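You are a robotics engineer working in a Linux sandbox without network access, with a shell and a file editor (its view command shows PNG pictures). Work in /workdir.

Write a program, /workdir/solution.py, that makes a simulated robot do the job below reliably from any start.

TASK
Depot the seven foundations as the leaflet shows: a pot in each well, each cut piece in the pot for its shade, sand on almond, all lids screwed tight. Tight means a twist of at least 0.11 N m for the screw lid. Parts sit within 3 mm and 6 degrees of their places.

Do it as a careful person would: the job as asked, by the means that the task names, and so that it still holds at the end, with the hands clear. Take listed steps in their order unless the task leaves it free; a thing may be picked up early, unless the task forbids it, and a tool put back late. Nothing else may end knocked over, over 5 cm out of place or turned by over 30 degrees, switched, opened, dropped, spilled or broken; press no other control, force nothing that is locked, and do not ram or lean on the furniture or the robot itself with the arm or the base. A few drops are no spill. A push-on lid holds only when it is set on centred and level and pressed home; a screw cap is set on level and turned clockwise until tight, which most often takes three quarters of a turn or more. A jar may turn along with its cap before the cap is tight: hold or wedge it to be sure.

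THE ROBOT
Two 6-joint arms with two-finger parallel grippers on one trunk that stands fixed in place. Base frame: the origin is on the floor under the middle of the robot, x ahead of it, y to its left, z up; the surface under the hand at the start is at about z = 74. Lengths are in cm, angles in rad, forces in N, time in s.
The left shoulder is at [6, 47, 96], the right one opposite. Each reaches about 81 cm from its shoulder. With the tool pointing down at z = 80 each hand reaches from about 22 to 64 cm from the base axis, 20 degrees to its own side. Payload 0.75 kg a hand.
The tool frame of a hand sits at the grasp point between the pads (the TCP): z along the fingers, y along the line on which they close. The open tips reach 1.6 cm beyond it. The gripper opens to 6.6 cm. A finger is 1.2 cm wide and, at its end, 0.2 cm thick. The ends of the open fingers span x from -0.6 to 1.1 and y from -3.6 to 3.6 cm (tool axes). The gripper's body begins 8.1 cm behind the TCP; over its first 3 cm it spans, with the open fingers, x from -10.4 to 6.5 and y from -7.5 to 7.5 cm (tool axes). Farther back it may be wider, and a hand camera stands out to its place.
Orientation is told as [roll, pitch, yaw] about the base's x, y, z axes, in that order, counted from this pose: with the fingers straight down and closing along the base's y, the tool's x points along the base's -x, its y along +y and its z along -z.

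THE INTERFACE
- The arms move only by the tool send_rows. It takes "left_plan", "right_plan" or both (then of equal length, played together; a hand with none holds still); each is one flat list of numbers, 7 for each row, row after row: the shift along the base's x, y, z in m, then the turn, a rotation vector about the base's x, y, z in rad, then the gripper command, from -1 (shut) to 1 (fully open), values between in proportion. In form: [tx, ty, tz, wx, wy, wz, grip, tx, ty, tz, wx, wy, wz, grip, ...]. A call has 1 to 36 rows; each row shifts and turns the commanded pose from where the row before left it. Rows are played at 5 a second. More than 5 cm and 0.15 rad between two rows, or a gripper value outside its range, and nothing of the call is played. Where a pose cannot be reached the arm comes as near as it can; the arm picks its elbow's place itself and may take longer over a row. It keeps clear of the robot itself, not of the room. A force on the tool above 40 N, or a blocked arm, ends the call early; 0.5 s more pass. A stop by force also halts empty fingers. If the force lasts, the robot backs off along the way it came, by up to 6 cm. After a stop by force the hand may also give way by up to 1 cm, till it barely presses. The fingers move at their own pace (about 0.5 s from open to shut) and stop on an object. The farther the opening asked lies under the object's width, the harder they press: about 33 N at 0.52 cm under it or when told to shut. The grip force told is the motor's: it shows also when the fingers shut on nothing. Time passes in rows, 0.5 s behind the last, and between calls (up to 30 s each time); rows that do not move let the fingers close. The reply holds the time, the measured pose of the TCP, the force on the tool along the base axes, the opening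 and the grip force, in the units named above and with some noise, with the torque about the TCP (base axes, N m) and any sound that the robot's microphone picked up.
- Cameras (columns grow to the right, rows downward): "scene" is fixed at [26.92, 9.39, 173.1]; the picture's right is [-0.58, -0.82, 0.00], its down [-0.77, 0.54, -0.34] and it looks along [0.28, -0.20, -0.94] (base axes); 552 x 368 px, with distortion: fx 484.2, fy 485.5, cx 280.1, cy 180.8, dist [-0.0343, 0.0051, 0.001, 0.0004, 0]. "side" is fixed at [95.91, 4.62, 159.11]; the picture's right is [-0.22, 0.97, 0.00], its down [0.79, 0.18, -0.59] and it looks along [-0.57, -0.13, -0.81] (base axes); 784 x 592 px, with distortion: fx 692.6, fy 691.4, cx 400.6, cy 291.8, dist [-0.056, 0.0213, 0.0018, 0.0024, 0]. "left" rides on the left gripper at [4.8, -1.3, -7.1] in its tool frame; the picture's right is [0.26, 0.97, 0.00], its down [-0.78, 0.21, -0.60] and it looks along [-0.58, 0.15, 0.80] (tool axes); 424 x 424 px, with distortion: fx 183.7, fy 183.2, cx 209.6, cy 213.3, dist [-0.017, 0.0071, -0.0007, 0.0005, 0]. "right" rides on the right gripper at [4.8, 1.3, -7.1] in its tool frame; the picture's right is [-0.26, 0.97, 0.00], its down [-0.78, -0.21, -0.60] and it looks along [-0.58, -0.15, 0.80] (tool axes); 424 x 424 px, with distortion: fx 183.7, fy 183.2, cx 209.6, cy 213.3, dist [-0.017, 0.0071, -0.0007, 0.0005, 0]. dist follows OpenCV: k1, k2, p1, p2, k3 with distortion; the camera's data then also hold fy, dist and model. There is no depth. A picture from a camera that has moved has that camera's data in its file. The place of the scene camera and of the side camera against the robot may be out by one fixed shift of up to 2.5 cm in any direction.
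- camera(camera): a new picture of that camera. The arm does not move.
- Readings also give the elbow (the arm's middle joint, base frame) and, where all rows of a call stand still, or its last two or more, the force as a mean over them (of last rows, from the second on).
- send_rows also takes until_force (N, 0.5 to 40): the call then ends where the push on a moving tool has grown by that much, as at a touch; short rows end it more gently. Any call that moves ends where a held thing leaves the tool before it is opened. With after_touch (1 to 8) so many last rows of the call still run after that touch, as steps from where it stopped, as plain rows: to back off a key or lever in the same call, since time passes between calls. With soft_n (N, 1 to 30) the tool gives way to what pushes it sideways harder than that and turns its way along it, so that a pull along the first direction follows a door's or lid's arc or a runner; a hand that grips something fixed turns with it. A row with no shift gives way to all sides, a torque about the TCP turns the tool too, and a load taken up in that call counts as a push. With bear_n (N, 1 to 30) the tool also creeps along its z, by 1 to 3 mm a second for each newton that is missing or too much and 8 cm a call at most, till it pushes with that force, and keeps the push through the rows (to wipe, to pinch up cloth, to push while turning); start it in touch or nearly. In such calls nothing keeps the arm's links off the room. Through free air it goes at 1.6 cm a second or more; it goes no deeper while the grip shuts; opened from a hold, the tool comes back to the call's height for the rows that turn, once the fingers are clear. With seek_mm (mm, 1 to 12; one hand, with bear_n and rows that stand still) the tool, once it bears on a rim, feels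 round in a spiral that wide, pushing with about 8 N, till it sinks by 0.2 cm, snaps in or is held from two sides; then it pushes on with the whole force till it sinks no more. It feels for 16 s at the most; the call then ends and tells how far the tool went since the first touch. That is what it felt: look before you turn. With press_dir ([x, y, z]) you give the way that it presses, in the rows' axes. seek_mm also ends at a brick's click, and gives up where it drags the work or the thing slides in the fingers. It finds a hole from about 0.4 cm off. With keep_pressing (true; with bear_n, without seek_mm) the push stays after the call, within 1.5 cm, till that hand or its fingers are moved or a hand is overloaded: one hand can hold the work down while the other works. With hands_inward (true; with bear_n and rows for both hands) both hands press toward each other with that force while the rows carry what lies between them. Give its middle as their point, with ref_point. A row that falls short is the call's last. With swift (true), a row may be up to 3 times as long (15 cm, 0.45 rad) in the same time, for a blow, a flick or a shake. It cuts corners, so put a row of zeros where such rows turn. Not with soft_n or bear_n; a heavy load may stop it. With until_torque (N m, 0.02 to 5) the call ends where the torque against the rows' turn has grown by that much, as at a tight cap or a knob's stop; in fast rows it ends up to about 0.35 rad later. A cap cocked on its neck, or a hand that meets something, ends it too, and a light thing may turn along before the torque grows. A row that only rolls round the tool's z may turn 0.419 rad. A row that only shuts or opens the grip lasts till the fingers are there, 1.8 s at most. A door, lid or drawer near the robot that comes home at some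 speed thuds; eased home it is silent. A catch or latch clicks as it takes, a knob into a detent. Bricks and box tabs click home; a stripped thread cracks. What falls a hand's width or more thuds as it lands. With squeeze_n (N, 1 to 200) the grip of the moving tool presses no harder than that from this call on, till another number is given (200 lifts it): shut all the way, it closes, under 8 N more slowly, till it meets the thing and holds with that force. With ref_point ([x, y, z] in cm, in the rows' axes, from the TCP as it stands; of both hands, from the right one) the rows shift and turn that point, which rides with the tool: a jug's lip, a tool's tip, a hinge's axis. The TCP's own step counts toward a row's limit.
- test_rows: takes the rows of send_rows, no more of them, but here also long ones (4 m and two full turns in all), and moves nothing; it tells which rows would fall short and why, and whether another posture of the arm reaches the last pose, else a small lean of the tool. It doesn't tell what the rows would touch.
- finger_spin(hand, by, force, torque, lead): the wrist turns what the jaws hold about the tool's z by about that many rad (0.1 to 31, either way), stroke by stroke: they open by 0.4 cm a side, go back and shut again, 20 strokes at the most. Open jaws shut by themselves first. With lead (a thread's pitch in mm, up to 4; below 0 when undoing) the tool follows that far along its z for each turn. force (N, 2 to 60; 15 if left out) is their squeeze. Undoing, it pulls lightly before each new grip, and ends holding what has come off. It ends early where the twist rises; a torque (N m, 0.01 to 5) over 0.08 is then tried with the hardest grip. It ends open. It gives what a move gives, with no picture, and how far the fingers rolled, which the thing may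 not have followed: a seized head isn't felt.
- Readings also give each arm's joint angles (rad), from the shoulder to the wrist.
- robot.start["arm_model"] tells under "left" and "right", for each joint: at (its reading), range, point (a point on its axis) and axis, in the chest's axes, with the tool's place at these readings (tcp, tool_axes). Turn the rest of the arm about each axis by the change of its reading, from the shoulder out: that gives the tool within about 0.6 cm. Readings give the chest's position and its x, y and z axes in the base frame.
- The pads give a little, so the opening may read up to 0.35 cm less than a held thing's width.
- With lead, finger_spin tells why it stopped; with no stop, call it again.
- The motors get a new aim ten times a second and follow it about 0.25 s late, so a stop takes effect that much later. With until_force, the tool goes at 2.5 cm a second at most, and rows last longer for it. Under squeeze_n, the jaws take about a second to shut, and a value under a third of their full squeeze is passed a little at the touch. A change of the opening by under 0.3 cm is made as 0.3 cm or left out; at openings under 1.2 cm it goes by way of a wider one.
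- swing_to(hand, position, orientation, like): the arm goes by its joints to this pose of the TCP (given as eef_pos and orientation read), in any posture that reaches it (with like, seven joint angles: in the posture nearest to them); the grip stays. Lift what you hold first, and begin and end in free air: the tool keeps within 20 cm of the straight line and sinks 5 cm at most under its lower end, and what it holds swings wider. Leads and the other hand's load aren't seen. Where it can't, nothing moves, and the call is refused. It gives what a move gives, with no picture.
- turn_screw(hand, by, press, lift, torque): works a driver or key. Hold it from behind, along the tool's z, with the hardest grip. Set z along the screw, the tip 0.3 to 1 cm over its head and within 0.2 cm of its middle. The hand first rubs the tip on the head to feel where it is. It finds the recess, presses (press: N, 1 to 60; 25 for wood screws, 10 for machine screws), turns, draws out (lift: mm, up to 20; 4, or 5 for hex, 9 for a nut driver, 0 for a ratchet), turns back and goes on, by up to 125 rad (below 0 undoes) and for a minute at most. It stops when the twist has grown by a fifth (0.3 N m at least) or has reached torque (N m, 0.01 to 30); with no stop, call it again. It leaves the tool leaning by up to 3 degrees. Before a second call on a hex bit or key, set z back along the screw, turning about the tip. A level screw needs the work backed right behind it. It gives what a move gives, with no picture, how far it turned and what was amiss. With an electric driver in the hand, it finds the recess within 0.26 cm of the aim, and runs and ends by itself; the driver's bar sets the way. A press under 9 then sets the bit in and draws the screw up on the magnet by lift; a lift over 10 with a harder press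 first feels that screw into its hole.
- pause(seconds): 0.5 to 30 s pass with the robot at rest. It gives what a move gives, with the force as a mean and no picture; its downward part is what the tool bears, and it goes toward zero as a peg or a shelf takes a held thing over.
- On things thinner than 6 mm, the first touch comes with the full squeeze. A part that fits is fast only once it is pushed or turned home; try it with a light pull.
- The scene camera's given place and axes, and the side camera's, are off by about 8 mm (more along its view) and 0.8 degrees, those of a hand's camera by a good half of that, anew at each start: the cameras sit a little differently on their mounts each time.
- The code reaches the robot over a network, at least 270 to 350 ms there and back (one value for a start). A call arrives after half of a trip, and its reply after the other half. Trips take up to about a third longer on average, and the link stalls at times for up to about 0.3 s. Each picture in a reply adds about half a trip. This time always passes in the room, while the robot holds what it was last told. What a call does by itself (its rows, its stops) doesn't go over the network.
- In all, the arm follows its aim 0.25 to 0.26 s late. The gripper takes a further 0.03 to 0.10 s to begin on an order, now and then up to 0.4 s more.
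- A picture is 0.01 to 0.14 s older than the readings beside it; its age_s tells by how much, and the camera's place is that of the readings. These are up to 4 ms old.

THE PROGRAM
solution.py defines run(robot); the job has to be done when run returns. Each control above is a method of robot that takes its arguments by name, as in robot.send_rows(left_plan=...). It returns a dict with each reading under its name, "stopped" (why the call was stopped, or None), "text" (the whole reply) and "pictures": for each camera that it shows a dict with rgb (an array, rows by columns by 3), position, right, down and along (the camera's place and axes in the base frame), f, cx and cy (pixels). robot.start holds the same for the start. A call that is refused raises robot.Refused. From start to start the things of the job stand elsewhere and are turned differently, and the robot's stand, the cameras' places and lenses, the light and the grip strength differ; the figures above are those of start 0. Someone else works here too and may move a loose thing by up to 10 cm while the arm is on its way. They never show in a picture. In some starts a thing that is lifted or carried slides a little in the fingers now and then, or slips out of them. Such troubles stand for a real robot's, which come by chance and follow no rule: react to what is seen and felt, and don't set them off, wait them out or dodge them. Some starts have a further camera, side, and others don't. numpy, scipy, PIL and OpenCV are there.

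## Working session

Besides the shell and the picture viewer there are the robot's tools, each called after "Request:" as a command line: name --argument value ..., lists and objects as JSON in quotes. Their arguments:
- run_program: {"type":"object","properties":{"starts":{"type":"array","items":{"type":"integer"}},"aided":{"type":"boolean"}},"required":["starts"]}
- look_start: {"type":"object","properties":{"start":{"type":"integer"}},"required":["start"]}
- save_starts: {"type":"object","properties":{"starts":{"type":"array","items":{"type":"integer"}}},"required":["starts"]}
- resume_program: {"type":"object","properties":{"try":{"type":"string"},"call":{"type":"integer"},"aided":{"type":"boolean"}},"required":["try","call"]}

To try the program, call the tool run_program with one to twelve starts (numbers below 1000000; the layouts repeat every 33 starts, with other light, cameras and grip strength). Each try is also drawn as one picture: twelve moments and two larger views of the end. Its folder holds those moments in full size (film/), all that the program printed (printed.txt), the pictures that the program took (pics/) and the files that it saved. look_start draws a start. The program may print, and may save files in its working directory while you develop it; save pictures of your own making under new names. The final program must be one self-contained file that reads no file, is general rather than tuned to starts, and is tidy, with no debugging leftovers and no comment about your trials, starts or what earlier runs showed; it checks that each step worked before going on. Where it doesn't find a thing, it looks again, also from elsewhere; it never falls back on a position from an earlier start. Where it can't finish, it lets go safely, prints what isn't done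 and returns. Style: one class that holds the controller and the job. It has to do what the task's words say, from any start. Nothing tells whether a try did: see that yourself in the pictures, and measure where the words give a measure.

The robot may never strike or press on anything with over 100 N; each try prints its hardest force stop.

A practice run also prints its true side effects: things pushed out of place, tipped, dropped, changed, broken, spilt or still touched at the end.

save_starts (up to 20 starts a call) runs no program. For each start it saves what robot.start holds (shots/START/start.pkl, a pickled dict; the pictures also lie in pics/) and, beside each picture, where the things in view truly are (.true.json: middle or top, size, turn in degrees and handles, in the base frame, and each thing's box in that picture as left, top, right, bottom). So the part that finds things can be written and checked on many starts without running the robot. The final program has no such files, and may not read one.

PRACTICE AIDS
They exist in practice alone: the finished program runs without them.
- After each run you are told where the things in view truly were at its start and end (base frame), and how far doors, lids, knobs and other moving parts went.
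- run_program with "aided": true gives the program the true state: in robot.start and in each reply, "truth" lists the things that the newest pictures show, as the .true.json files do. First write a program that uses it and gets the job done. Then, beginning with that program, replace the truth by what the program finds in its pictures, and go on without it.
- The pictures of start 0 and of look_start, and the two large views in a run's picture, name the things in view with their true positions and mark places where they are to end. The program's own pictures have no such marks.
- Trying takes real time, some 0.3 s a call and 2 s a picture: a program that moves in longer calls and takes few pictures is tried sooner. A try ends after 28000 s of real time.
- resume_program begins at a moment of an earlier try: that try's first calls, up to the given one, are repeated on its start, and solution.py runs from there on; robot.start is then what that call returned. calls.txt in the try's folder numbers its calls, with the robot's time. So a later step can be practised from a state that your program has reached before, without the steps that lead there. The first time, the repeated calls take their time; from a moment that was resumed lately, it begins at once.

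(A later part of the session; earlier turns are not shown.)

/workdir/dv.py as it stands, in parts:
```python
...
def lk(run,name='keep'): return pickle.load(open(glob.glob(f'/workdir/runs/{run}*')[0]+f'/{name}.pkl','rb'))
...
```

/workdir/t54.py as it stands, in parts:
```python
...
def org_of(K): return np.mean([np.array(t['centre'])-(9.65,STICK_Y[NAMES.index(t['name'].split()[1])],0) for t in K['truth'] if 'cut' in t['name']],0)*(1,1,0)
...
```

```bash
cd /workdir && sed -n 311,620p src/d_job.py; cat src/z_rec.py; cat e12.py; cat lg.sh; cat mk.sh
```

```text
        fit = self.find_neck([view], well.pose)
        print("   neck", round(fit.share, 2), fit.matched, fit.twist[:2])  #DBG
        self.note("placed", view, POT, fit.pose)  #DBG
        pot.pose, pot.loose, well.pot = fit.pose, False, pot
        return True

    # ------------------------------------------------------------ pieces

    @staticmethod
    def find_face(views, kind, frame, pivot=None):
        """Fit the top of a piece that lies in its pot."""
        face = altered(kind, edges=partial(face_edges, kind.height))
        views = [tinted(view, kind) for view in views]
        start = scan(views, face, [frame], square_of_shifts(0.42, step=0.06))
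        return fit_edges(views, face.edges, frame, spread((0.3, 0.3, 0.02), 0.003), (2.5, 2, 1.5, 1.5), pivot, kind.least, kind.noise,
                         np.r_[(start - frame)[:3, 3], 0, 0, 0])

    def examine(self, arm, well):
        """Measure the pot's neck and the top piece in it from above and from both sides."""
        above, views, piece = self.tool(arm), [self.look(arm)], well.pieces[-1]
        back = -3 * turn(self.bearing(arm, above[:3, 3]) * Z) @ X
        for swing in np.array([5.5, -5.5]) / norm((above - arm.base)[:2, 3]):
            self.travel(arm, nudge(above, np.r_[back, swing * Z], arm.base[:3, 3]))
            views.append(self.look(arm))
        neck = self.find_neck(views, well.pose)
        well.pot.pose = pose((*neck.pose[:2, 3], well.pose[2, 3]))
        seat = shifted(well.pot.pose, (POT_FLOOR + sum(lower.kind.height for lower in well.pieces[:-1])) * Z)
        fit = self.find_face(views, piece.kind, seat)
        piece.pose = pose((*fit.pose[:2, 3], seat[2, 3]))
        print("   piece", piece.kind.name, round(fit.share, 2), fit.twist[:3], "pot", round(neck.share, 2), neck.twist[:3], self.offsets(well))  #DBG
        for view in views: self.note("examine", view, piece.kind, piece.pose, well.pot.pose)  #DBG
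        face = project(views[0], carry(piece.pose, PIECE_RIM[0] / 2 + piece.kind.height * Z))
        if np.median(warmth(sample(views[0].rgb, face))) < 15:
            raise Lost(well.pieces.pop())

    def slide(self, arm, well, shift):
        """Slide the pieces in a pot, with the shut fingertips resting lightly on their top."""
        piece = well.pieces[-1]
        ignore, top = [well.pot, *well.pieces], piece.pose[2, 3] + piece.kind.height
        stances = ((self.stance(arm, piece.kind, piece.pose, lean, 0, ignore, FIRM_REACH), lean) for lean in -UPRIGHT)
        yaw, lean = next((stance for stance in stances if stance[0] is not None), (None, None))
        if yaw is None:
            return
        fingers = hand_points(0) @ pointing(yaw, lean).T
        lowest = fingers[:, 2].min()
        inside = fingers[fingers[:, 2] < lowest + well.pose[2, 3] + POT_HEIGHT - top + 0.1]
        middle = (inside.min(0) + inside.max(0))[:2] / 2
        touch = pose((*(well.pot.pose[:2, 3] - middle - shift[:2] / 2), top - lowest), pointing(yaw, lean))
        arm.hold = inv(touch) @ pose((*well.pot.pose[:2, 3], top))
        self.travel(arm, shifted(touch, 2.0 * Z), width=0)
        self.look(arm)
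        self.move(arm, shifted(touch, 1.1 * Z), step=0.7, hold=2)
        self.settle(arm, shifted(touch, 1.0 * Z), 0.06, 0.2, 0.03)
        self.move(arm, shifted(touch, 0.4 * Z), step=0.5, hold=2)
        pressed = self.joints(arm, shifted(touch, -0.2 * Z))
        self.move(arm, shifted(touch, -0.2 * Z), step=0.3, hold=1, free=False)
        goal = self.held_pose(arm)[:3, 3] + shift
        print("      touch", round(np.degrees(lean)), twist_between(touch, self.tool(arm))[:3], arm.reply[arm.name + "_ft_force"], "shift", shift)  #DBG
        for _ in range(10):
            miss = goal - self.held_pose(arm)[:3, 3]
            if miss @ shift < 0.04 * norm(shift):
                break
            pressed[3:5] += 0.6 * self.reach_step(arm, miss)[0]
            self.play(arm, [pressed], free=False)
        print("      slid", _, goal - self.held_pose(arm)[:3, 3], arm.reply[arm.name + "_ft_force"], "call", self.robot.n)  #DBG
        self.move(arm, shifted(self.tool(arm), 2.0 * Z), step=1.0, hold=2)

    def centre(self, arm, well):
        """From above a pot, check that its pieces lie in the middle, and slide them there if not."""
        above, piece = self.tool(arm), well.pieces[-1]
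        self.examine(arm, well)
        for _ in range(4):
            shift = np.mean([(well.pot.pose - each.pose)[:3, 3] for each in well.pieces], 0) * (1, 1, 0)
            if norm(shift) < CENTRED:
                break
            before = piece.pose
            self.slide(arm, well, shift)
            self.travel(arm, above, width=piece.kind.width + 0.7)
            self.examine(arm, well)
            for lower in well.pieces[:-1]:
                lower.pose = shifted(lower.pose, (piece.pose - before)[:3, 3])

    def place_piece(self, kind, well):
        """Lower the piece into the pot's neck as far as the fingers allow and release it there."""
        rim = well.pose[2, 3] + POT_HEIGHT
        plan = self.fetch(kind, shifted(well.pose, (POT_HEIGHT - 0.2) * Z), 0, [well.pot, *well.pieces])
        if not plan:
            return False
        arm, piece = plan.arm, plan.thing
        self.bring(arm, shifted(plan.goal, 0.2 * Z), 1.6)
        for height in (0.7, 0.0):
            self.check_hold(arm)
            goal = pose((*well.pot.pose[:2, 3], rim), plan.goal[:3, :3])
            tool = goal @ inv(arm.hold)
            tool = shifted(tool, (rim + 0.25 + height - carry(tool, hand_points(kind.width))[:, 2].min()) * Z)
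            self.move(arm, tool, step=0.7, hold=2)
        n = self.robot.n  #DBG
        rest = self.ease(arm, (tool @ arm.hold)[:3, 3], 0.05, 0.15, 25)
        self.note("drop", self.hand_view(arm), kind, self.held_pose(arm), goal)  #DBG
        print("   at", twist_between(goal, self.held_pose(arm)), "tries", self.robot.n - n - 1, "call", self.robot.n)  #DBG
        self.let_go(arm, rest)
        piece.loose = False
        well.pieces.append(piece)
        self.centre(arm, well)
        return True

    # ------------------------------------------------------------ lids

    def find_lid(self, view, guess):
        """Fit a lid that sits on its pot."""
        fit = refine(view, LID, guess, spread((0.1, 0.1, 0.2), 0.03), 0.4)
        self.note("rest", view, LID, fit.pose, guess)  #DBG
        return fit

    def find_under(self, view, lid_pose, piece, pivot=None):
        """Fit the piece that shows through a lid's window."""
        window = hide(altered(view, hidden=0 * view.hidden), [carry(lid_pose, LID_WINDOW[0] * 0.9 + LID_HEIGHT * Z)], 0)
        fit = self.find_face([altered(view, hidden=1 - window.hidden)], piece.kind, piece.pose, pivot)
        print("   under", round(fit.share, 2), fit.matched, fit.twist[:2])  #DBG
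        return fit

    def sight_through_lid(self, arm, well):
        """Measure the held lid and, as a landmark, the piece under it."""
        view = self.check_hold(arm)
        fit = self.find_under(view, self.held_pose(arm), well.pieces[-1], self.tool(arm)[:3, 3])
        if fit.matched > 12 and norm(fit.twist[:2]) < 0.15:
            self.correct(arm, fit, slack=LANDMARK_SLACK)

    def hover(self, arm, well, top):
        """Centre the held lid and bring its skirt just over the neck.  Returns the joints at rest there, or None."""
        for _ in range(3):
            self.check_hold(arm)
            self.move(arm, shifted(top, 0.8 * Z) @ inv(arm.hold), step=0.7, hold=2)
            self.move(arm, shifted(top, 0.35 * Z) @ inv(arm.hold), step=0.7, hold=2)
            self.sight_through_lid(arm, well)
            n = self.robot.n  #DBG
            rest = self.ease(arm, top[:3, 3] - 0.14 * Z, 0.055, 0.11, 80, partial(self.sight_through_lid, arm, well))
            print("   hover", twist_between(top, self.held_pose(arm)), "tries", self.robot.n - n, "call", self.robot.n)  #DBG
            if rest is not None:
                return rest
            self.move(arm, shifted(top, 1.6 * Z) @ inv(arm.hold), hold=2)
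        return None

    def place_lid(self, well):
        """Let a lid settle on the thread by itself.  If that shifts the piece, take the lid off again."""
        rim, piece = shifted(well.pose, POT_HEIGHT * Z), well.pieces[-1]
        plan = self.fetch(LID, shifted(rim, -LID_START * Z), 1, [well.pot, *well.pieces])
        if not plan:
            return False
        arm, lid = plan.arm, plan.thing
        top = pose((*well.pot.pose[:2, 3], rim[2, 3]), plan.goal[:3, :3])
        self.bring(arm, top, 1.6)
        rest = self.hover(arm, well, top)
        if rest is None:
            self.set_aside(plan)
            return False
        self.note("hover", self.hand_view(arm), LID, self.held_pose(arm), top)  #DBG
        self.let_go(arm, rest, 2.0)
        view, above = self.look(arm), self.tool(arm)
        fit = self.find_lid(view, shifted(top, -LID_START * Z))
        print("   rest", round(fit.score, 2), twist_between(top, fit.pose)[:5], self.offsets(well))  #DBG
        if fit.score < LID.clear:
            raise Lost(lid)
        lid.pose, lid.loose, well.lid = pose((*fit.pose[:2, 3], top[2, 3] - LID_START)), False, lid
        under = self.find_under(view, lid.pose, piece)
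        well.set_ons += 1
        if well.set_ons > 3 or under.matched > 8 and norm((under.pose - lid.pose)[:2, 3]) < 0.21:
            return True
        print("REDO", (under.pose - lid.pose)[:2, 3])  #DBG
        self.take_off(well)
        self.take_turn(arm)
        self.travel(arm, above, width=piece.kind.width + 0.7)
        self.centre(arm, well)
        return False

    def stroke_plan(self, well):
        """The arm, lean and half angle of the longest easy turning stroke on this well's lid."""
        options, ignore = [], [well.lid, well.pot, *well.pieces]
        for arm, lean in itertools.product(self.arms, np.radians(np.arange(0, 43, 3))):
            facing = self.bearing(arm, well.pose[:3, 3])
            for half in np.arange(0.3, 1.85, 0.15):
                ends = [well.lid.pose @ grip_pose(LID, facing + side * half, lean) for side in (1, -1)]
                if any(self.comfort(arm, end, LID.width + 1.2, ignore, FIRM_REACH) is None for end in ends):
                    break
                options.append(Record(arm=arm, thing=well.lid, lean=lean, half=half, facing=facing))
        return max(options, key=lambda option: np.log(option.half) - 3 * option.lean, default=None)

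    def lid_grip(self, plan, yaw, height=0.0):
        return shifted(plan.thing.pose, height * Z) @ grip_pose(LID, plan.facing + yaw, plan.lean)

    def grip_lid(self, plan, well, yaw):
        """From just above it, close the fingers on a lid that sits on its pot."""
        arm, lid = plan.arm, well.lid
        fit = self.find_lid(self.look(arm), lid.pose)
        print("      lid", round(fit.score, 2), twist_between(lid.pose, fit.pose)[:5], self.offsets(well))  #DBG
        if fit.score > LID.clear:
            lid.pose[:2, 3] = well.pose[:2, 3] + np.clip(fit.pose[:2, 3] - well.pose[:2, 3], -0.07, 0.07)
        self.move(arm, self.lid_grip(plan, yaw), hold=2)
        self.settle(arm, self.lid_grip(plan, yaw), 0.06, 0.12, 0.02)
        if not self.close(arm, LID):
            raise Lost(None)
        arm.hold = inv(self.tool(arm)) @ lid.pose
        arm.hold[1, 3] -= middle_of(LID, arm.hold)[1]
        arm.grasp = arm.hold

    def take_off(self, well):
        """Undo a lid that has only been set on, and put it aside."""
        plan = self.stroke_plan(well)
        if not plan:
            return
        arm, lid = plan.arm, well.lid
        self.take_turn(arm)
        self.travel(arm, self.lid_grip(plan, -0.3, 1.6), width=LID.width + 1.2)
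        self.grip_lid(plan, well, -0.3)
        undone = [nudge(lid.pose, part * np.r_[0.4 * Z, 0.6 * Z]) for part in np.linspace(0.1, 1, 10)]
        self.play(arm, [self.joints(arm, frame @ inv(arm.hold)) for frame in undone], hold=1, free=False)
        arm.held, lid.loose, well.lid = lid, True, None
        self.set_aside(altered(plan, yaw=plan.facing - 0.3))

    def stroke(self, arm, well, angle):
        """Press the gripped lid down and turn it clockwise by the angle, in small steps near the thread's end.

        Returns the angle turned, which is less if the lid has become tight.
        """
        lid, turned = well.lid, 0.0
        while turned < angle - 0.05 and not well.tight:
            step = min(angle - turned, np.clip(FREE_TURN - well.turned, 0.15, 0.9))
            lid.pose[2, 3] = well.pose[2, 3] + POT_HEIGHT - min(LID_START + LID_PITCH * (well.turned + step) / (2 * np.pi), LID_END)
            axis = np.r_[well.pose[:2, 3], lid.pose[2, 3] - 0.3]
            yaws = -np.linspace(turned, turned + step, int(step / 0.12) + 3)[1:]
            self.play(arm, [self.joints(arm, pose(axis, turn(yaw * Z)) @ inv(arm.hold)) for yaw in yaws],
                      hold=1, free=False, until_torque=0.3)
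            turned, well.turned = turned + step, well.turned + step
            well.twists.append(abs(np.dot(arm.reply[arm.name + "_moment"], forward(arm.q)[:3, 2]) / forward(arm.q)[2, 2]))
            error = self.held_pose(arm)[:3, 3] - axis - 0.3 * Z
            print(f"      {well.turned:.2f}:{well.twists[-1]:.2f}", error, np.round(arm.reply[arm.name + "_ft_force"]), arm.width)  #DBG
            if arm.reply["stopped"] or norm(error) > 0.5 or arm.width < LID.width - 0.4:
                well.tight = "torque" in (arm.reply["stopped"] or "") and well.turned > FREE_TURN
                break
            well.tight = well.twists[-1] > 2 * TIGHT or min(well.twists[-3:]) > 1.5 * TIGHT
        return turned

    def release(self, arm, well):
        """Let the pot stand free in its well before the fingers open, so that it does not jump."""
        goal = np.r_[well.pose[:2, 3], min(self.held_pose(arm)[2, 3], well.lid.pose[2, 3])]
        n = self.robot.n  #DBG
        rest = self.ease(arm, goal, 0.06, 0.1, 20)
        print("      release", self.robot.n - n, self.held_pose(arm)[:3, 3] - goal)  #DBG
        self.play(arm, [arm.q if rest is None else rest], width=LID.width + 1.2, hold=1, free=False, lead=False)

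    def tighten(self, well):
        """Turn the lid, stroke by stroke, until the twist is well over that asked for."""
        plan = self.stroke_plan(well)
        if not plan:
            return False
        arm = plan.arm
        print("   strokes", arm.name, round(np.degrees(plan.lean)), round(plan.half, 2), "call", self.robot.n)  #DBG
        self.take_turn(arm)
        self.travel(arm, self.lid_grip(plan, plan.half, 1.6), width=LID.width + 1.2)
        while True:
            self.grip_lid(plan, well, plan.half)
            yaw = plan.half - self.stroke(arm, well, 2 * plan.half)
            self.release(arm, well)
            if well.tight or well.turned > 2 * FREE_TURN:
                break
            yaws = np.linspace(yaw, plan.half, int((plan.half - yaw) / 0.14) + 2)
            self.play(arm, [self.joints(arm, self.lid_grip(plan, yaw, 0.3)) for yaw in yaws], hold=2)
        self.move(arm, shifted(self.tool(arm), 2.0 * Z), hold=2)
        self.travel(arm, self.lid_grip(plan, 0, 2.2))
        fit = self.find_lid(self.look(arm), well.lid.pose)
        gap = fit.pose[2, 3] - (well.pose[2, 3] + POT_HEIGHT - LID_END)
        print("   screwed", round(fit.score, 2), round(gap, 2), well.tight, self.offsets(well), "call", self.robot.n)  #DBG
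        well.tight = well.tight and gap < 0.2
        return well.tight

    # ------------------------------------------------------------ the job

    def attempt(self, step, *arguments):
        """Do one step of the job, several times over if need be."""
        for _ in range(5):
            try:
                if step(*arguments):
                    return True
            except Lost as lost:
                self.recover(*lost.args)
        return False

    def work(self):
        self.prepare()
        self.checkpoint("ready")  #DBG
        for well in reversed(self.wells):
            self.attempt(self.place_pot, well)
        self.checkpoint("pots")  #DBG
        for kind, well in zip(PIECES, self.wells + self.wells[-1:]):
            if well.pot:
                self.attempt(self.place_piece, kind, well)
        self.checkpoint("pieces")  #DBG
        for well in self.wells:
            if well.pieces and self.attempt(self.place_lid, well):
                self.checkpoint(f"lid{well.pose[1, 3]:.0f}")  #DBG
                self.attempt(self.tighten, well)
        for arm in self.arms:
            self.park(arm)
        print([(bool(well.pot), len(well.pieces), bool(well.lid), bool(well.tight)) for well in self.wells])  #DBG


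import pickle, traceback, base64, zlib, copy
KINDS = {k.name: k for k in (POT, LID, *PIECES)}
class Rec:
    def __init__(s, robot):
        s.r = robot; s.start = robot.start; s.Refused = robot.Refused; s.log = []; s.n = 0; s.truth = robot.start.get('truth')
    def stat(s, *a): KEEP.setdefault('stat', []).append((s.n, *a))
    def __getattr__(s, name):
        def call(**kw):
            out = getattr(s.r, name)(**kw); s.n += 1
            s.truth = out.get('truth') or s.truth
            if 'ound' in out.get('text', '') and name != 'camera': print('      SOUND', s.n, [l for l in out['text'].split('\n') if 'ound' in l])
            s.log.append((name, kw, {k: v for k, v in out.items() if k not in ('pictures', 'text')})); return out
        return call
KEEP = {'notes': [], 'ckpt': {}}
def _note(self, label, view, kind=None, frame=None, extra=None):
    small = altered(view, rgb=cv2.imencode('.png', np.clip(view.rgb / self.active.balance if label != 'survey' else view.rgb, 0, 255).round().astype(np.uint8))[1], grey=None, hidden=np.packbits(view.hidden), balance=self.active.balance if label != 'survey' else 1.0,
                    truth=self.robot.truth, tool=self.tool(self.active), arm=self.active.name, extra=extra, width=self.active.width)
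    KEEP['notes'].append((label, small, kind and kind.name, frame, self.robot.n))
class _P(pickle.Pickler):
    def persistent_id(s, o): return next((n for n, k in KINDS.items() if o is k), None)
class _U(pickle.Unpickler):
    def persistent_load(s, n): return KINDS[n]
def _checkpoint(self, label):
    import io; f = io.BytesIO(); _P(f).dump({k: v for k, v in vars(self).items() if k != 'robot'})
    KEEP['ckpt'][label] = (self.robot.n, f.getvalue()); print('== checkpoint', label, self.robot.n)
def _offsets(self, well):
    tr = self.robot.truth
    if not tr: return ''
    c = well.pose[:2, 3] - self.left.base[:2, 3] + self.left.shoulder[:2]; out = []
    pot = [t for t in tr if 'pot' in t['name'] and norm(np.array(t['centre'][:2]) - c) < 3]
    for p in well.pieces:
        pc = [t for t in tr if p.kind.name in t['name']]
        out.append('%d,%d' % tuple(np.round(10 * (np.array(pc[0]['centre'][:2]) - pot[0]['centre'][:2]))) + ('t%d' % pc[0]['tilt'] if pc[0]['tilt'] else '') if pc and pot else '-')
    return 'TRUE ' + '/'.join(out)
Depotter.offsets = _offsets
Depotter.note = _note; Depotter.checkpoint = _checkpoint
def restore(robot):
    import io; d = Depotter.__new__(Depotter); n, state = pickle.loads(zlib.decompress(base64.b64decode(STATE)))
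    vars(d).update(_U(io.BytesIO(state)).load()); d.robot = robot; robot.n = n
    for w in d.wells: vars(w).setdefault("twists", [0.0]); vars(w).setdefault("set_ons", 0)
    return d
np.set_printoptions(precision=2, suppress=True, linewidth=200)
def run(robot):
    rec = Rec(robot); KEEP['truth'] = rec.truth
    import io, contextlib; out = io.StringIO()
    try:
        with contextlib.redirect_stdout(out):
            try: main(rec, KEEP)
            except Exception: traceback.print_exc(file=out)
    finally:
        open('out.txt', 'w').write(out.getvalue()); print('\n'.join(out.getvalue().split('\n')[-TAIL:]))
        pickle.dump(rec.log, open('log.pkl', 'wb')); pickle.dump(KEEP, open('keep.pkl', 'wb'))


TAIL = 3
def main(robot, keep):
    Depotter(robot).work()
#!/bin/bash
# lg.sh RUN [from-pattern] : condensed log
sed -n "/${2:-.}/,\$p" runs/$1*/out.txt | grep -v "^      [0-9]*\.[0-9]*:\|under\|^   hold\|let go\|^      release\|^      lid\|^   sight\|^   grip\|^   at \|inserted\|^   neck" | cut -c1-${W:-125}
#!/bin/bash
# usage: mk.sh main.py [RUN LABEL] -> practice build (optionally with embedded checkpoint state)
cd /workdir; cat src/a_geo.py src/b_*.py src/c_*.py src/d_*.py $1 src/z_rec.py 2>/dev/null > solution.py
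if [ -n "$2" ]; then python - <<P
import pickle,glob,zlib,base64
d=glob.glob('/workdir/runs/$2*')[0]; c=pickle.load(open(d+'/keep.pkl','rb'))['ckpt']['$3']
open('solution.py','a').write('STATE=%r\n'%base64.b64encode(zlib.compress(pickle.dumps(c))).decode()); print('resume',d,'call',c[0])
P
fi
python -c "import ast;ast.parse(open('/workdir/solution.py').read())"; wc -l solution.py
```

```bash
cd /workdir && ./lg.sh 032_start141 "checkpoint pieces" | head -120
```

```text
== checkpoint pieces 548
pick lid left -28 [-18.6  13.9  74.1] call 548
   hover [ 0.03 -0.02 -0.07  0.    0.    0.  ] tries 17 call 579
   rest 1.8 [-0.01  0.13 -0.55 -0.    0.  ] TRUE 0,-2
REDO [ 0.08 -0.25]
   piece cocoa piece 0.84 [ 0.1  -0.27 -0.01] pot 0.66 [ 0.01  0.04 -0.03] TRUE 1,-3
      touch 0 [ 0.11 -0.17  0.08] [2.7, -2.9, 8.3] shift [-0.1   0.27 -0.  ]
      slid 3 [ 0.12 -0.   -0.03] [-0.6, 0.0, 5.6] call 623
   piece cocoa piece 0.85 [-0.03 -0.06 -0.01] pot 0.68 [-0.04  0.09 -0.03] TRUE 0,-1
pick lid left -28 [-8.7 16.4 74.8] call 632
   hover [-0.05  0.03 -0.07  0.01  0.   -0.01] tries 23 call 668
   rest 1.77 [ 0.06  0.02 -0.57 -0.   -0.  ] TRUE -1,-1
== checkpoint lid16 673
   strokes left 0 1.8 call 673
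   screwed 1.47 -0.16 True TRUE -2,-1 call 718
pick lid left -28 [-17.3   1.3  74.1] call 718
   hover [ 0.01 -0.01 -0.12  0.    0.   -0.01] tries 13 call 743
   rest 1.79 [-0.02  0.05 -0.59  0.01 -0.  ] TRUE 1,-1
== checkpoint lid9 748
   strokes left 21 0.9 call 748
   screwed 1.4 -0.08 True TRUE 0,0 call 810
pick lid right -28 [-13.5  -5.5  74.8] call 810
   hover [-0.05  0.01 -0.06 -0.    0.    0.  ] tries 10 call 832
   rest 1.81 [ 0.03  0.13 -0.46  0.01 -0.01] TRUE -3,-3
REDO [-0.32 -0.26]
      STOPPED stopped in row 5 (right hand): the held thing left the tool; the commanded pose is now the measured one 0.0 cal
LOST lid held [-5.55  2.25 82.18] call 847
search lid right
found lid [ 17.8 -18.7  74. ] 0 0.83 0.49
pick lid right -28 [  2.1 -24.1  74.7] call 857
   hover [ 0.34  0.3   1.32  0.02 -0.01 -0.  ] tries 0 call 868
   hover [ 0.37  0.25  1.19  0.02 -0.02 -0.01] tries 0 call 873
   hover [ 0.49  0.24  1.09  0.01 -0.01 -0.01] tries 0 call 878
pick lid right -28 [-8.7  1.7 74.8] call 886
   hover [ 0.39  0.38  1.25  0.02 -0.01 -0.01] tries 0 call 898
   hover [ 0.41  0.29  1.12  0.01 -0.01 -0.01] tries 0 call 903
   hover [ 0.35  0.19  1.08  0.01 -0.01 -0.  ] tries 0 call 908
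pick lid right -28 [-8.8  1.4 74.8] call 917
   hover [ 0.26  0.36  1.08  0.02 -0.01 -0.01] tries 0 call 932
   hover [ 0.12  0.16  1.01  0.01 -0.01 -0.01] tries 0 call 937
   hover [-0.02  0.02 -0.17  0.    0.   -0.  ] tries 41 call 983
   rest 0.55 [ 0.19  0.12 -0.42 -0.    0.01] TRUE -2,-1
LOST lid  [-0.49  2.3  81.24] call 988
search lid right
search lid right
found lid [ 19.9 -11.1  74. ] 0 0.91 0.67
pick lid right -28 [ -4.8 -24.2  74.9] call 1007
   hover [ 0.18  0.28  0.86  0.01 -0.01  0.  ] tries 0 call 1018
   hover [-0.05  0.   -0.25 -0.    0.02 -0.01] tries 67 call 1090
   rest 1.02 [ 0.28  0.19 -0.26 -0.    0.01] TRUE -
== checkpoint lid3 1095
   strokes right 24 0.75 call 1095
LOST None  [-0.04  3.3  79.56] call 1106
   strokes right 24 0.75 call 1108
LOST None  [ 0.16  3.29 79.57] call 1112
   strokes right 24 0.75 call 1114
LOST None  [ 0.18  3.27 79.59] call 1120
   strokes right 24 0.75 call 1122
LOST None  [ 0.26  3.19 79.69] call 1130
   strokes right 24 0.75 call 1132
LOST None  [ 0.13  3.27 79.53] call 1136
pick lid right -28 [ -1.1 -34.4  74.1] call 1138
   hover [ 0.34  0.27  1.14  0.02 -0.02 -0.01] tries 0 call 1150
   hover [-0.05 -0.02 -0.17  0.    0.01 -0.  ] tries 22 call 1177
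   rest 1.78 [-0.07 -0.06 -0.36 -0.    0.02] TRUE -2,-3t14
== checkpoint lid-3 1182
   strokes right 6 1.2 call 1182
      STOPPED stopped in row 10 (right hand): the torque grew by the amount asked; the commanded pose is now the measured one
LOST None  [-0.16 -2.96 79.35] call 1263
   strokes right 6 1.2 call 1265
LOST None  [-0.05 -3.03 79.27] call 1271
   strokes right 6 1.2 call 1273
LOST None  [-0.09 -3.02 79.33] call 1278
   strokes right 6 1.2 call 1280
LOST None  [-0.27 -3.28 78.94] call 1290
   strokes right 6 1.2 call 1292
LOST None  [-0.22 -3.13 79.19] call 1296
[(True, 1, True, True), (True, 1, True, True), (True, 1, True, False), (True, 1, True, False), (True, 1, False, False), (True
```

```bash
cd /workdir && ./lg.sh 032_start121 "checkpoint pieces" | head -120
```

```text
== checkpoint pieces 370
pick lid right -28 [-10.6   2.8  74.9] call 370
   hover [-0.01 -0.01 -0.05  0.    0.    0.  ] tries 32 call 414
   rest 1.85 [-0.03 -0.01 -0.55  0.01 -0.01] TRUE 0,-1
== checkpoint lid9 419
   strokes right 27 0.75 call 419
   screwed 1.59 0.06 True TRUE 0,-1 call 511
relay [-12.3  12.   74.8] -28.0 0.0
pick lid right 9 [-15.9 -21.8  74.6] call 511
pick lid right -28 [-12.3  12.1  74.8] call 524
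   hover [ 0.01  0.03 -0.1   0.    0.   -0.01] tries 19 call 559
   rest 1.84 [ 0.01  0.11 -0.52  0.02 -0.01] TRUE 0,-1
== checkpoint lid3 564
   strokes right 12 0.9 call 564
   screwed 1.61 -0.05 True TRUE 0,-1 call 646
pick lid right -28 [  0.9 -22.9  74.9] call 646
   hover [ 0.   -0.   -0.05  0.01  0.01 -0.01] tries 19 call 682
   rest 1.8 [ 0.03  0.05 -0.52  0.02 -0.01] TRUE -1,1
== checkpoint lid-3 687
   strokes right 0 1.8 call 687
   screwed 1.55 -0.01 True TRUE 0,0 call 754
pick lid right -28 [ -4.8 -24.3  74.8] call 754
   hover [ 0.02  0.02 -0.1  -0.01  0.01  0.  ] tries 17 call 781
   rest 1.82 [ 0.05  0.01 -0.46 -0.01 -0.03] TRUE 0,1
== checkpoint lid-9 786
   strokes right 0 1.8 call 786
   screwed 1.49 -0.01 True TRUE 0,0 call 830
pick lid right -28 [ 13.2 -32.   74. ] call 830
   hover [ 0.    0.02 -0.04 -0.    0.01  0.  ] tries 15 call 858
   rest 1.8 [-0.04 -0.   -0.47 -0.01 -0.01] TRUE 0,0/-2,-2
REDO [-0.13 -0.27]
   piece sand piece 0.86 [-0.06 -0.28  0.01] pot 0.66 [ 0.1   0.05 -0.05] TRUE 0,0/-1,-2
      touch 0 [0.05 0.02 0.06] [-5.5, -1.8, 5.7] shift [ 0.02  0.19 -0.  ]
      slid 4 [0.03 0.02 0.03] [2.3, -0.4, 7.3] call 896
   piece sand piece 0.75 [-0.15 -0.12  0.  ] pot 0.69 [ 0.    0.06 -0.07] TRUE 0,1/-2,-1
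pick lid right -28 [ -8.8 -15.   74.8] call 903
   hover [ 0.04  0.02 -0.04 -0.    0.    0.  ] tries 14 call 927
   rest 1.81 [ 0.02 -0.04 -0.47 -0.02 -0.01] TRUE 0,1/-2,-1
REDO [-0.16 -0.15]
   piece sand piece 0.34 [ 0.14 -0.32 -0.  ] pot 0.22 [ 0.   -0.03  0.  ] TRUE -/-
LOST sand piece  [ -1.35 -21.36  81.06] call 950
search sand piece right
found sand piece [14.8  9.8 74.2] 15 1.15 0.86
pick lid right -28 [ -7.9 -16.   74.8] call 960
LOST lid  [ -7.29 -15.93  76.76] call 965
search lid right
found lid [16.4 21.1 74. ] 0 0.93 0.58
pick lid right -28 [ -0.6 -36.7  74.1] call 975
   hover [ 0.03 -0.03 -0.04  0.    0.    0.  ] tries 18 call 1003
   rest 0.98 [ 0.01 -0.07 -0.49 -0.    0.  ] TRUE -
REDO [-0.28 -0.11]
LOST None  [  0.18 -15.74  79.49] call 1013
[(False, 0, False, False), (True, 1, True, True), (True, 1, True, True), (True, 1, True, True), (True, 1, True, True), (True,
```

```bash
cd /workdir && grep -n -A14 "REDO" runs/032_start141*/out.txt | cut -c1-150 | sed -n 18,40p; grep -n -A10 "REDO" runs/032_start121*/out.txt | cut -c1-150 | head -50; grep -c REDO runs/032*/out.txt; cat t86.py; cat t74.py
```

```text
269-      lid 1.59 [-0.05  0.    0.15  0.01 -0.01] TRUE -3,-3
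270-      STOPPED stopped in row 5 (right hand): the held thing left the tool; the commanded pose is now the measured one 0.0 call 847
271-LOST lid held [-5.55  2.25 82.18] call 847
272-search lid right
273-found lid [ 17.8 -18.7  74. ] 0 0.83 0.49
274-pick lid right -28 [  2.1 -24.1  74.7] call 857
275-   sight 1.3 [-0.06 -0.13  0.12] 40
276-   grip 3.6 24.7 [-0.07 -0.02 -0.03]
277-   hold 1.63 [-0.01  0.02  0.    0.    0.    0.  ] 174 [ 0.04 -0.01  0.03]
278-   hold 1.45 [-0.01  0.02  0.   -0.    0.    0.  ] 158 [ 0. -0.  0.]
279-   under 0.22 7 [ 0.03 -0.  ]
280-   hover [ 0.34  0.3   1.32  0.02 -0.01 -0.  ] tries 0 call 868
281-   hold 1.55 [-0.    0.03  0.    0.    0.   -0.  ] 165 [-0.   -0.01  0.01]
282-   hold 1.3 [-0.02  0.03 -0.   -0.    0.    0.  ] 162 [ 0.03  0.02 -0.01]
292:REDO [-0.13 -0.27]
293-      lid 1.66 [-0.01  0.   -0.02  0.    0.01] TRUE 0,0/-2,-2
294-   hold 1.59 [ 0.33  0.11 -0.   -0.    0.   -0.  ] 106 [0.13 0.01 0.04]
295-   let go [-0.04 -0.05 -0.2  -0.    0.    0.  ] 4.41 0.0
296-   piece sand piece 0.86 [-0.06 -0.28  0.01] pot 0.66 [ 0.1   0.05 -0.05] TRUE 0,0/-1,-2
297-      touch 0 [0.05 0.02 0.06] [-5.5, -1.8, 5.7] shift [ 0.02  0.19 -0.  ]
298-      slid 4 [0.03 0.02 0.03] [2.3, -0.4, 7.3] call 896
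299-   piece sand piece 0.75 [-0.15 -0.12  0.  ] pot 0.69 [ 0.    0.06 -0.07] TRUE 0,1/-2,-1
300-pick lid right -28 [ -8.8 -15.   74.8] call 903
301-   sight 1.17 [-0.03  0.01  0.05] 125
302-   grip 3.6 23.7 [0.05 0.02 0.02]
--
312:REDO [-0.16 -0.15]
313-      lid 1.58 [-0.03  0.02  0.02 -0.   -0.  ] TRUE 0,1/-2,-1
314-   hold 1.71 [ 0.29  0.09 -0.   -0.    0.    0.  ] 107 [-0.   -0.01 -0.09]
315-   let go [ 0.17 -0.28  0.11  0.   -0.01  0.  ] 4.38 0.1
316-   piece sand piece 0.34 [ 0.14 -0.32 -0.  ] pot 0.22 [ 0.   -0.03  0.  ] TRUE -/-
317-LOST sand piece  [ -1.35 -21.36  81.06] call 950
318-search sand piece right
319-found sand piece [14.8  9.8 74.2] 15 1.15 0.86
320-pick lid right -28 [ -7.9 -16.   74.8] call 960
321-   sight 1.08 [-0.24 -0.11 -0.02] 119
322-   grip 4.53 24.0 [-0.04  0.04 -0.01]
--
340:REDO [-0.28 -0.11]
341-      lid 1.06 [-0.27  0.02 -0.32  0.   -0.02] TRUE -
342-LOST None  [  0.18 -15.74  79.49] call 1013
343-[(False, 0, False, False), (True, 1, True, True), (True, 1, True, True), (True, 1, True, True), (True, 1, True, True), (True, 1, True, False)]
runs/032_start115/out.txt:1
runs/032_start118/out.txt:1
runs/032_start121/out.txt:3
runs/032_start127/out.txt:0
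runs/032_start131/out.txt:0
runs/032_start141/out.txt:2
from t54 import *
import os
run,i,a,b=sys.argv[1],int(sys.argv[2]),int(sys.argv[3]),int(sys.argv[4])
K=lk(run); L=lk(run,'log'); K0=lk(sys.argv[5]) if len(sys.argv)>5 else K; org=org_of(K0); n0=max(n for *_,n in K['notes']); off=int(os.environ.get('OFF',0))
E={s[0]:s for s in K['stat'] if s[1]=='ease'}
for j,(nm,kw,r) in enumerate(L):
    n=j+1+off
    if not a<=n<=b: continue
    if nm=='camera':
        tr=r['truth']; c=org[:2]+(0,WELL_Y[i]); lid=[(np.array(t['centre'])-org-(0,WELL_Y[i],0.55),t['tilt']) for t in tr if 'lid' in t['name'] and norm(np.array(t['centre'][:2])-c)<2.5]
        pot=[(np.array(t['centre'])-org-(0,WELL_Y[i],0),t['yaw']) for t in tr if 'pot' in t['name'] and norm(np.array(t['centre'][:2])-c)<2.5]
        print(n,'CAM',fmt(state(tr,org,i)),lid,pot)
    elif n in E and (n%3==0 or n>b-14): print(n,(E[n][3]*10).round(1),round(E[n][5]*1e3,1))
from dv import *
ims=[]
for a in sys.argv[1:]:
    run,l,n=a.split(':'); K=lk(run)
    c=min((x for x in K['notes'] if x[0]==l),key=lambda x:abs(x[4]-int(n))); v=fullview(c[1]); T=c[3]; k={x.name:x for x in (POT,LID,*PIECES)}[c[2]]
    E=k.edges(carry(inv(T),v.pose[:3,3]))
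    im=crop(v,T[:3,3]+0.5*Z,3.4,300,gain=float(os.environ.get('G',1)) if (os:=__import__('os')) else 1,marks=[(carry(T,E[::3,:3]),(0,255,0))]); cv2.putText(im,f'{run[-3:]} {l} {c[4]}',(4,14),0,.5,(0,255,255),1); ims.append(im)
cv2.imwrite('v/a.png',np.vstack([np.hstack((ims+[0*ims[0]]*3)[i:i+4]) for i in range(0,len(ims),4)]))
```

```bash
cd /workdir && cat > t90.py <<'E'
from t54 import *
run,a,b=sys.argv[1],int(sys.argv[2]),int(sys.argv[3]); pat=sys.argv[4].split(',')
K=lk(run); L=lk(run,'log'); org=org_of(K)
import os
off=int(os.environ.get('OFF',0))
for j,(nm,kw,r) in enumerate(L):
    n=j+1+off
    if not a<=n<=b: continue
    if nm=='camera':
        print(n,'CAM',[(t['name'][:8],tuple((np.array(t['centre'])-org).round(1).tolist()),t['tilt']) for t in r['truth'] if any(p in t['name'] for p in pat) and abs(t['centre'][1]-org[1]-float(sys.argv[5]))<2.5 and abs(t['centre'][0]-org[0])<10])
    else:
        s='left' if 'left_plan' in kw else 'right'; P=np.array(kw[s+'_plan']).reshape(-1,7)
        print(n,len(P),(P[:,:6].sum(0)*[100,100,100,1,1,1]).round(2),round((P[-1,6]+1)*3.3,2),'|',r[s+'_eef_pos'],r[s+'_ft_force'],r[s+'_moment'],r[s+'_gripper_width'],r[s+'_grip_force'])
E
python t90.py 032_start141 830 850 lid,pot,amber 3.15 | cut -c1-210; python t90.py 032_start121 928 945 lid,pot,sand -15.75 | cut -c1-210
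```

```text
830 CAM [('square p', (0.1, 3.2, 76.4), 0), ('cut ambe', (-0.0, 3.1, 76.2), 0)]
831 1 [ 0.   -0.01 -0.06 -0.    0.    0.  ] 0.0 | [47.47, -2.98, 79.78] [-1.2, -1.0, 2.6] [-0.15, 0.17, 0.04] 3.6 24.8
832 1 [ 0.   -0.03 -0.06 -0.   -0.    0.  ] 0.0 | [47.45, -3.03, 79.52] [-3.3, -3.8, 1.4] [-0.1, 0.06, 0.02] 3.6 25.0
833 CAM [('square p', (0.1, 3.2, 76.4), 0), ('cut ambe', (-0.0, 3.1, 76.2), 0)]
834 1 [ 0.13  0.13  0.75  0.01 -0.01  0.  ] 4.4 | [47.41, -3.02, 79.52] [-1.7, -2.2, -0.5] [0.07, -0.15, 0.01] 4.39 0.1
835 CAM [('square p', (0.1, 3.3, 76.4), 0), ('cut ambe', (-0.2, 3.0, 76.2), 0)]
836 4 [ 0.07  0.29  3.12  0.01 -0.01  0.01] 4.4 | [47.42, -2.84, 81.34] [1.7, 2.2, -4.6] [0.15, -0.1, -0.02] 4.39 0.0
837 CAM [('square p', (0.1, 3.3, 76.4), 0), ('cut ambe', (-0.2, 3.0, 76.2), 0)]
838 36 [-0.33  0.39 -2.66 -1.02 -1.01  2.26] 4.9 | [47.41, -2.0, 80.98] [0.3, 1.0, 2.8] [-0.11, 0.13, -0.06] 4.9 0.0
839 1 [0. 0. 0. 0. 0. 0.] 4.9 | [47.4, -2.01, 80.95] [0.2, 0.1, 2.6] [-0.14, 0.14, -0.03] 4.9 0.0
840 CAM [('square p', (0.1, 3.3, 76.4), 0), ('cut ambe', (-0.2, 3.0, 76.2), 0)]
841 4 [ 0.41 -0.38 -1.64 -0.   -0.   -0.01] 4.9 | [47.54, -2.45, 79.13] [-1.1, -2.2, 1.3] [-0.14, 0.17, -0.03] 4.9 0.1
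842 3 [ 0.32  0.64  1.43  0.02 -0.01  0.  ] 4.9 | [47.75, -2.18, 79.49] [-4.3, -3.7, -0.5] [-0.07, 0.02, -0.02] 4.9 0.1
843 3 [-0.23 -0.28 -0.41 -0.01  0.01 -0.  ] 4.9 | [47.66, -2.25, 79.32] [2.0, 3.2, -1.4] [0.03, 0.05, -0.02] 4.9 0.1
844 2 [ 0.08  0.1   0.17  0.   -0.   -0.  ] 0.0 | [47.63, -2.22, 79.32] [-1.9, -1.2, -0.1] [-0.02, -0.03, 0.02] 3.6 24.5
845 11 [ 0.25 -0.41 -0.39 -0.04 -0.01  0.59] 0.0 | [47.74, -2.66, 79.39] [-6.9, -7.4, 0.1] [0.02, -0.16, -0.33] 3.6 24.4
846 4 [ 0.06  0.1   3.56  0.02 -0.   -0.03] 0.0 | [47.85, -2.7, 81.39] [4.0, 2.4, -4.7] [0.19, -0.14, -0.05] 3.6 24.8
847 15 [-9.41 -0.29 -5.47 -0.02  0.02 -0.23] 0.0 | [42.35, -3.07, 82.09] [1.6, 1.7, 1.0] [-0.08, 0.11, 0.0] 0.0 20.0
848 2 [ 0.38  0.39  1.64  0.02 -0.02 -0.  ] 4.4 | [42.37, -3.0, 82.2] [2.6, 2.5, -3.3] [-0.18, 0.09, 0.04] 4.46 0.1
849 7 [ 0.08  0.12  6.21  0.02 -0.01 -0.  ] 4.4 | [42.7, -2.73, 88.43] [-0.1, 0.5, -4.8] [0.18, -0.07, -0.03] 4.46 0.0
850 11 [-4.16 -5.32  0.46 -0.39  0.3  -0.04] 6.6 | [38.75, -7.82, 90.63] [-4.8, -6.7, -1.8] [0.11, -0.08, 0.02] 6.59 0.2
928 CAM [('square p', (0.1, -15.7, 76.4), 0), ('cut sand', (-0.1, -15.8, 77.1), 0), ('screw li', (0.1, -15.6, 78.1), 0)]
929 1 [ 0.18  0.11  0.67  0.01 -0.01  0.  ] 4.4 | [53.13, -29.93, 79.48] [2.5, 2.1, -1.6] [-0.04, 0.0, 0.0] 4.41 0.0
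930 CAM [('square p', (0.1, -15.7, 76.4), 0), ('cut sand', (-0.1, -15.8, 77.1), 0), ('screw li', (0.1, -15.7, 77.8), 0)]
931 4 [ 0.28  0.17  2.98  0.01 -0.02 -0.  ] 4.4 | [53.01, -29.98, 81.38] [0.4, 0.2, -4.1] [0.02, -0.13, 0.08] 4.41 0.1
932 CAM [('square p', (0.1, -15.7, 76.4), 0), ('cut sand', (-0.1, -15.8, 77.1), 0), ('screw li', (0.1, -15.7, 77.8), 0)]
933 25 [-0.29 -1.39 -2.41  0.52 -0.32 -1.47] 4.9 | [53.41, -30.85, 81.03] [0.9, 0.8, 2.4] [-0.06, 0.13, -0.01] 4.89 0.0
934 CAM [('square p', (0.1, -15.7, 76.4), 0), ('cut sand', (-0.1, -15.8, 77.1), 0), ('screw li', (0.1, -15.7, 77.8), 0)]
935 4 [-0.1   0.09 -1.79 -0.01  0.    0.01] 4.9 | [53.32, -30.91, 79.11] [-0.1, -0.7, 2.4] [-0.01, 0.15, -0.04] 4.89 0.1
936 2 [ 0.39  0.07  0.86  0.01 -0.02 -0.  ] 0.0 | [53.31, -30.9, 79.12] [-3.4, -1.8, 0.5] [0.01, -0.19, 0.03] 3.6 24.4
937 11 [-0.07  0.21  1.06 -0.03 -0.    0.6 ] 0.0 | [53.1, -30.92, 79.18] [11.2, 3.7, -5.9] [-0.07, 0.11, -0.33] 3.6 23.7
938 4 [ 0.13 -0.14  1.94  0.   -0.   -0.04] 0.0 | [52.97, -30.98, 80.97] [-0.5, 0.4, -3.7] [0.07, -0.12, -0.01] 3.6 23.9
939 11 [-9.27 -0.79 -5.    0.01  0.03 -0.24] 0.0 | [44.7, -31.38, 78.67] [-4.4, -1.4, 16.0] [-0.07, 0.21, 0.02] 3.6 23.4
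940 CAM [('square p', (-8.2, -16.2, 76.0), 0), ('cut sand', (-8.4, -16.2, 76.6), 0), ('screw li', (-8.2, -16.2, 77.3), 0)]
941 7 [-0.34 -0.34 -1.95 -0.01  0.    0.  ] 0.0 | [45.0, -31.24, 78.0] [-3.1, -0.2, 36.5] [0.08, 0.55, -0.01] 3.6 24.1
942 1 [ 1.14  0.62  2.25  0.02 -0.04  0.  ] 4.4 | [45.16, -31.52, 78.11] [0.3, -0.4, 6.4] [0.11, 0.08, 0.09] 4.38 0.1
943 CAM [('square p', (-8.0, -16.1, 76.0), 0), ('cut sand', (-8.2, -16.1, 76.7), 0), ('screw li', (-8.0, -16.1, 77.4), 0)]
944 5 [ 0.5  -0.2   3.93  0.01 -0.03  0.01] 4.4 | [45.08, -31.71, 80.97] [0.6, 0.5, -5.0] [0.07, -0.09, -0.02] 4.38 0.0
945 18 [ 7.44  1.56 -0.75 -0.54  0.32  1.15] 2.5 | [52.93, -30.06, 81.08] [-7.1, -4.5, 1.7] [0.14, -0.07, -0.02] 2.49 0.1
```

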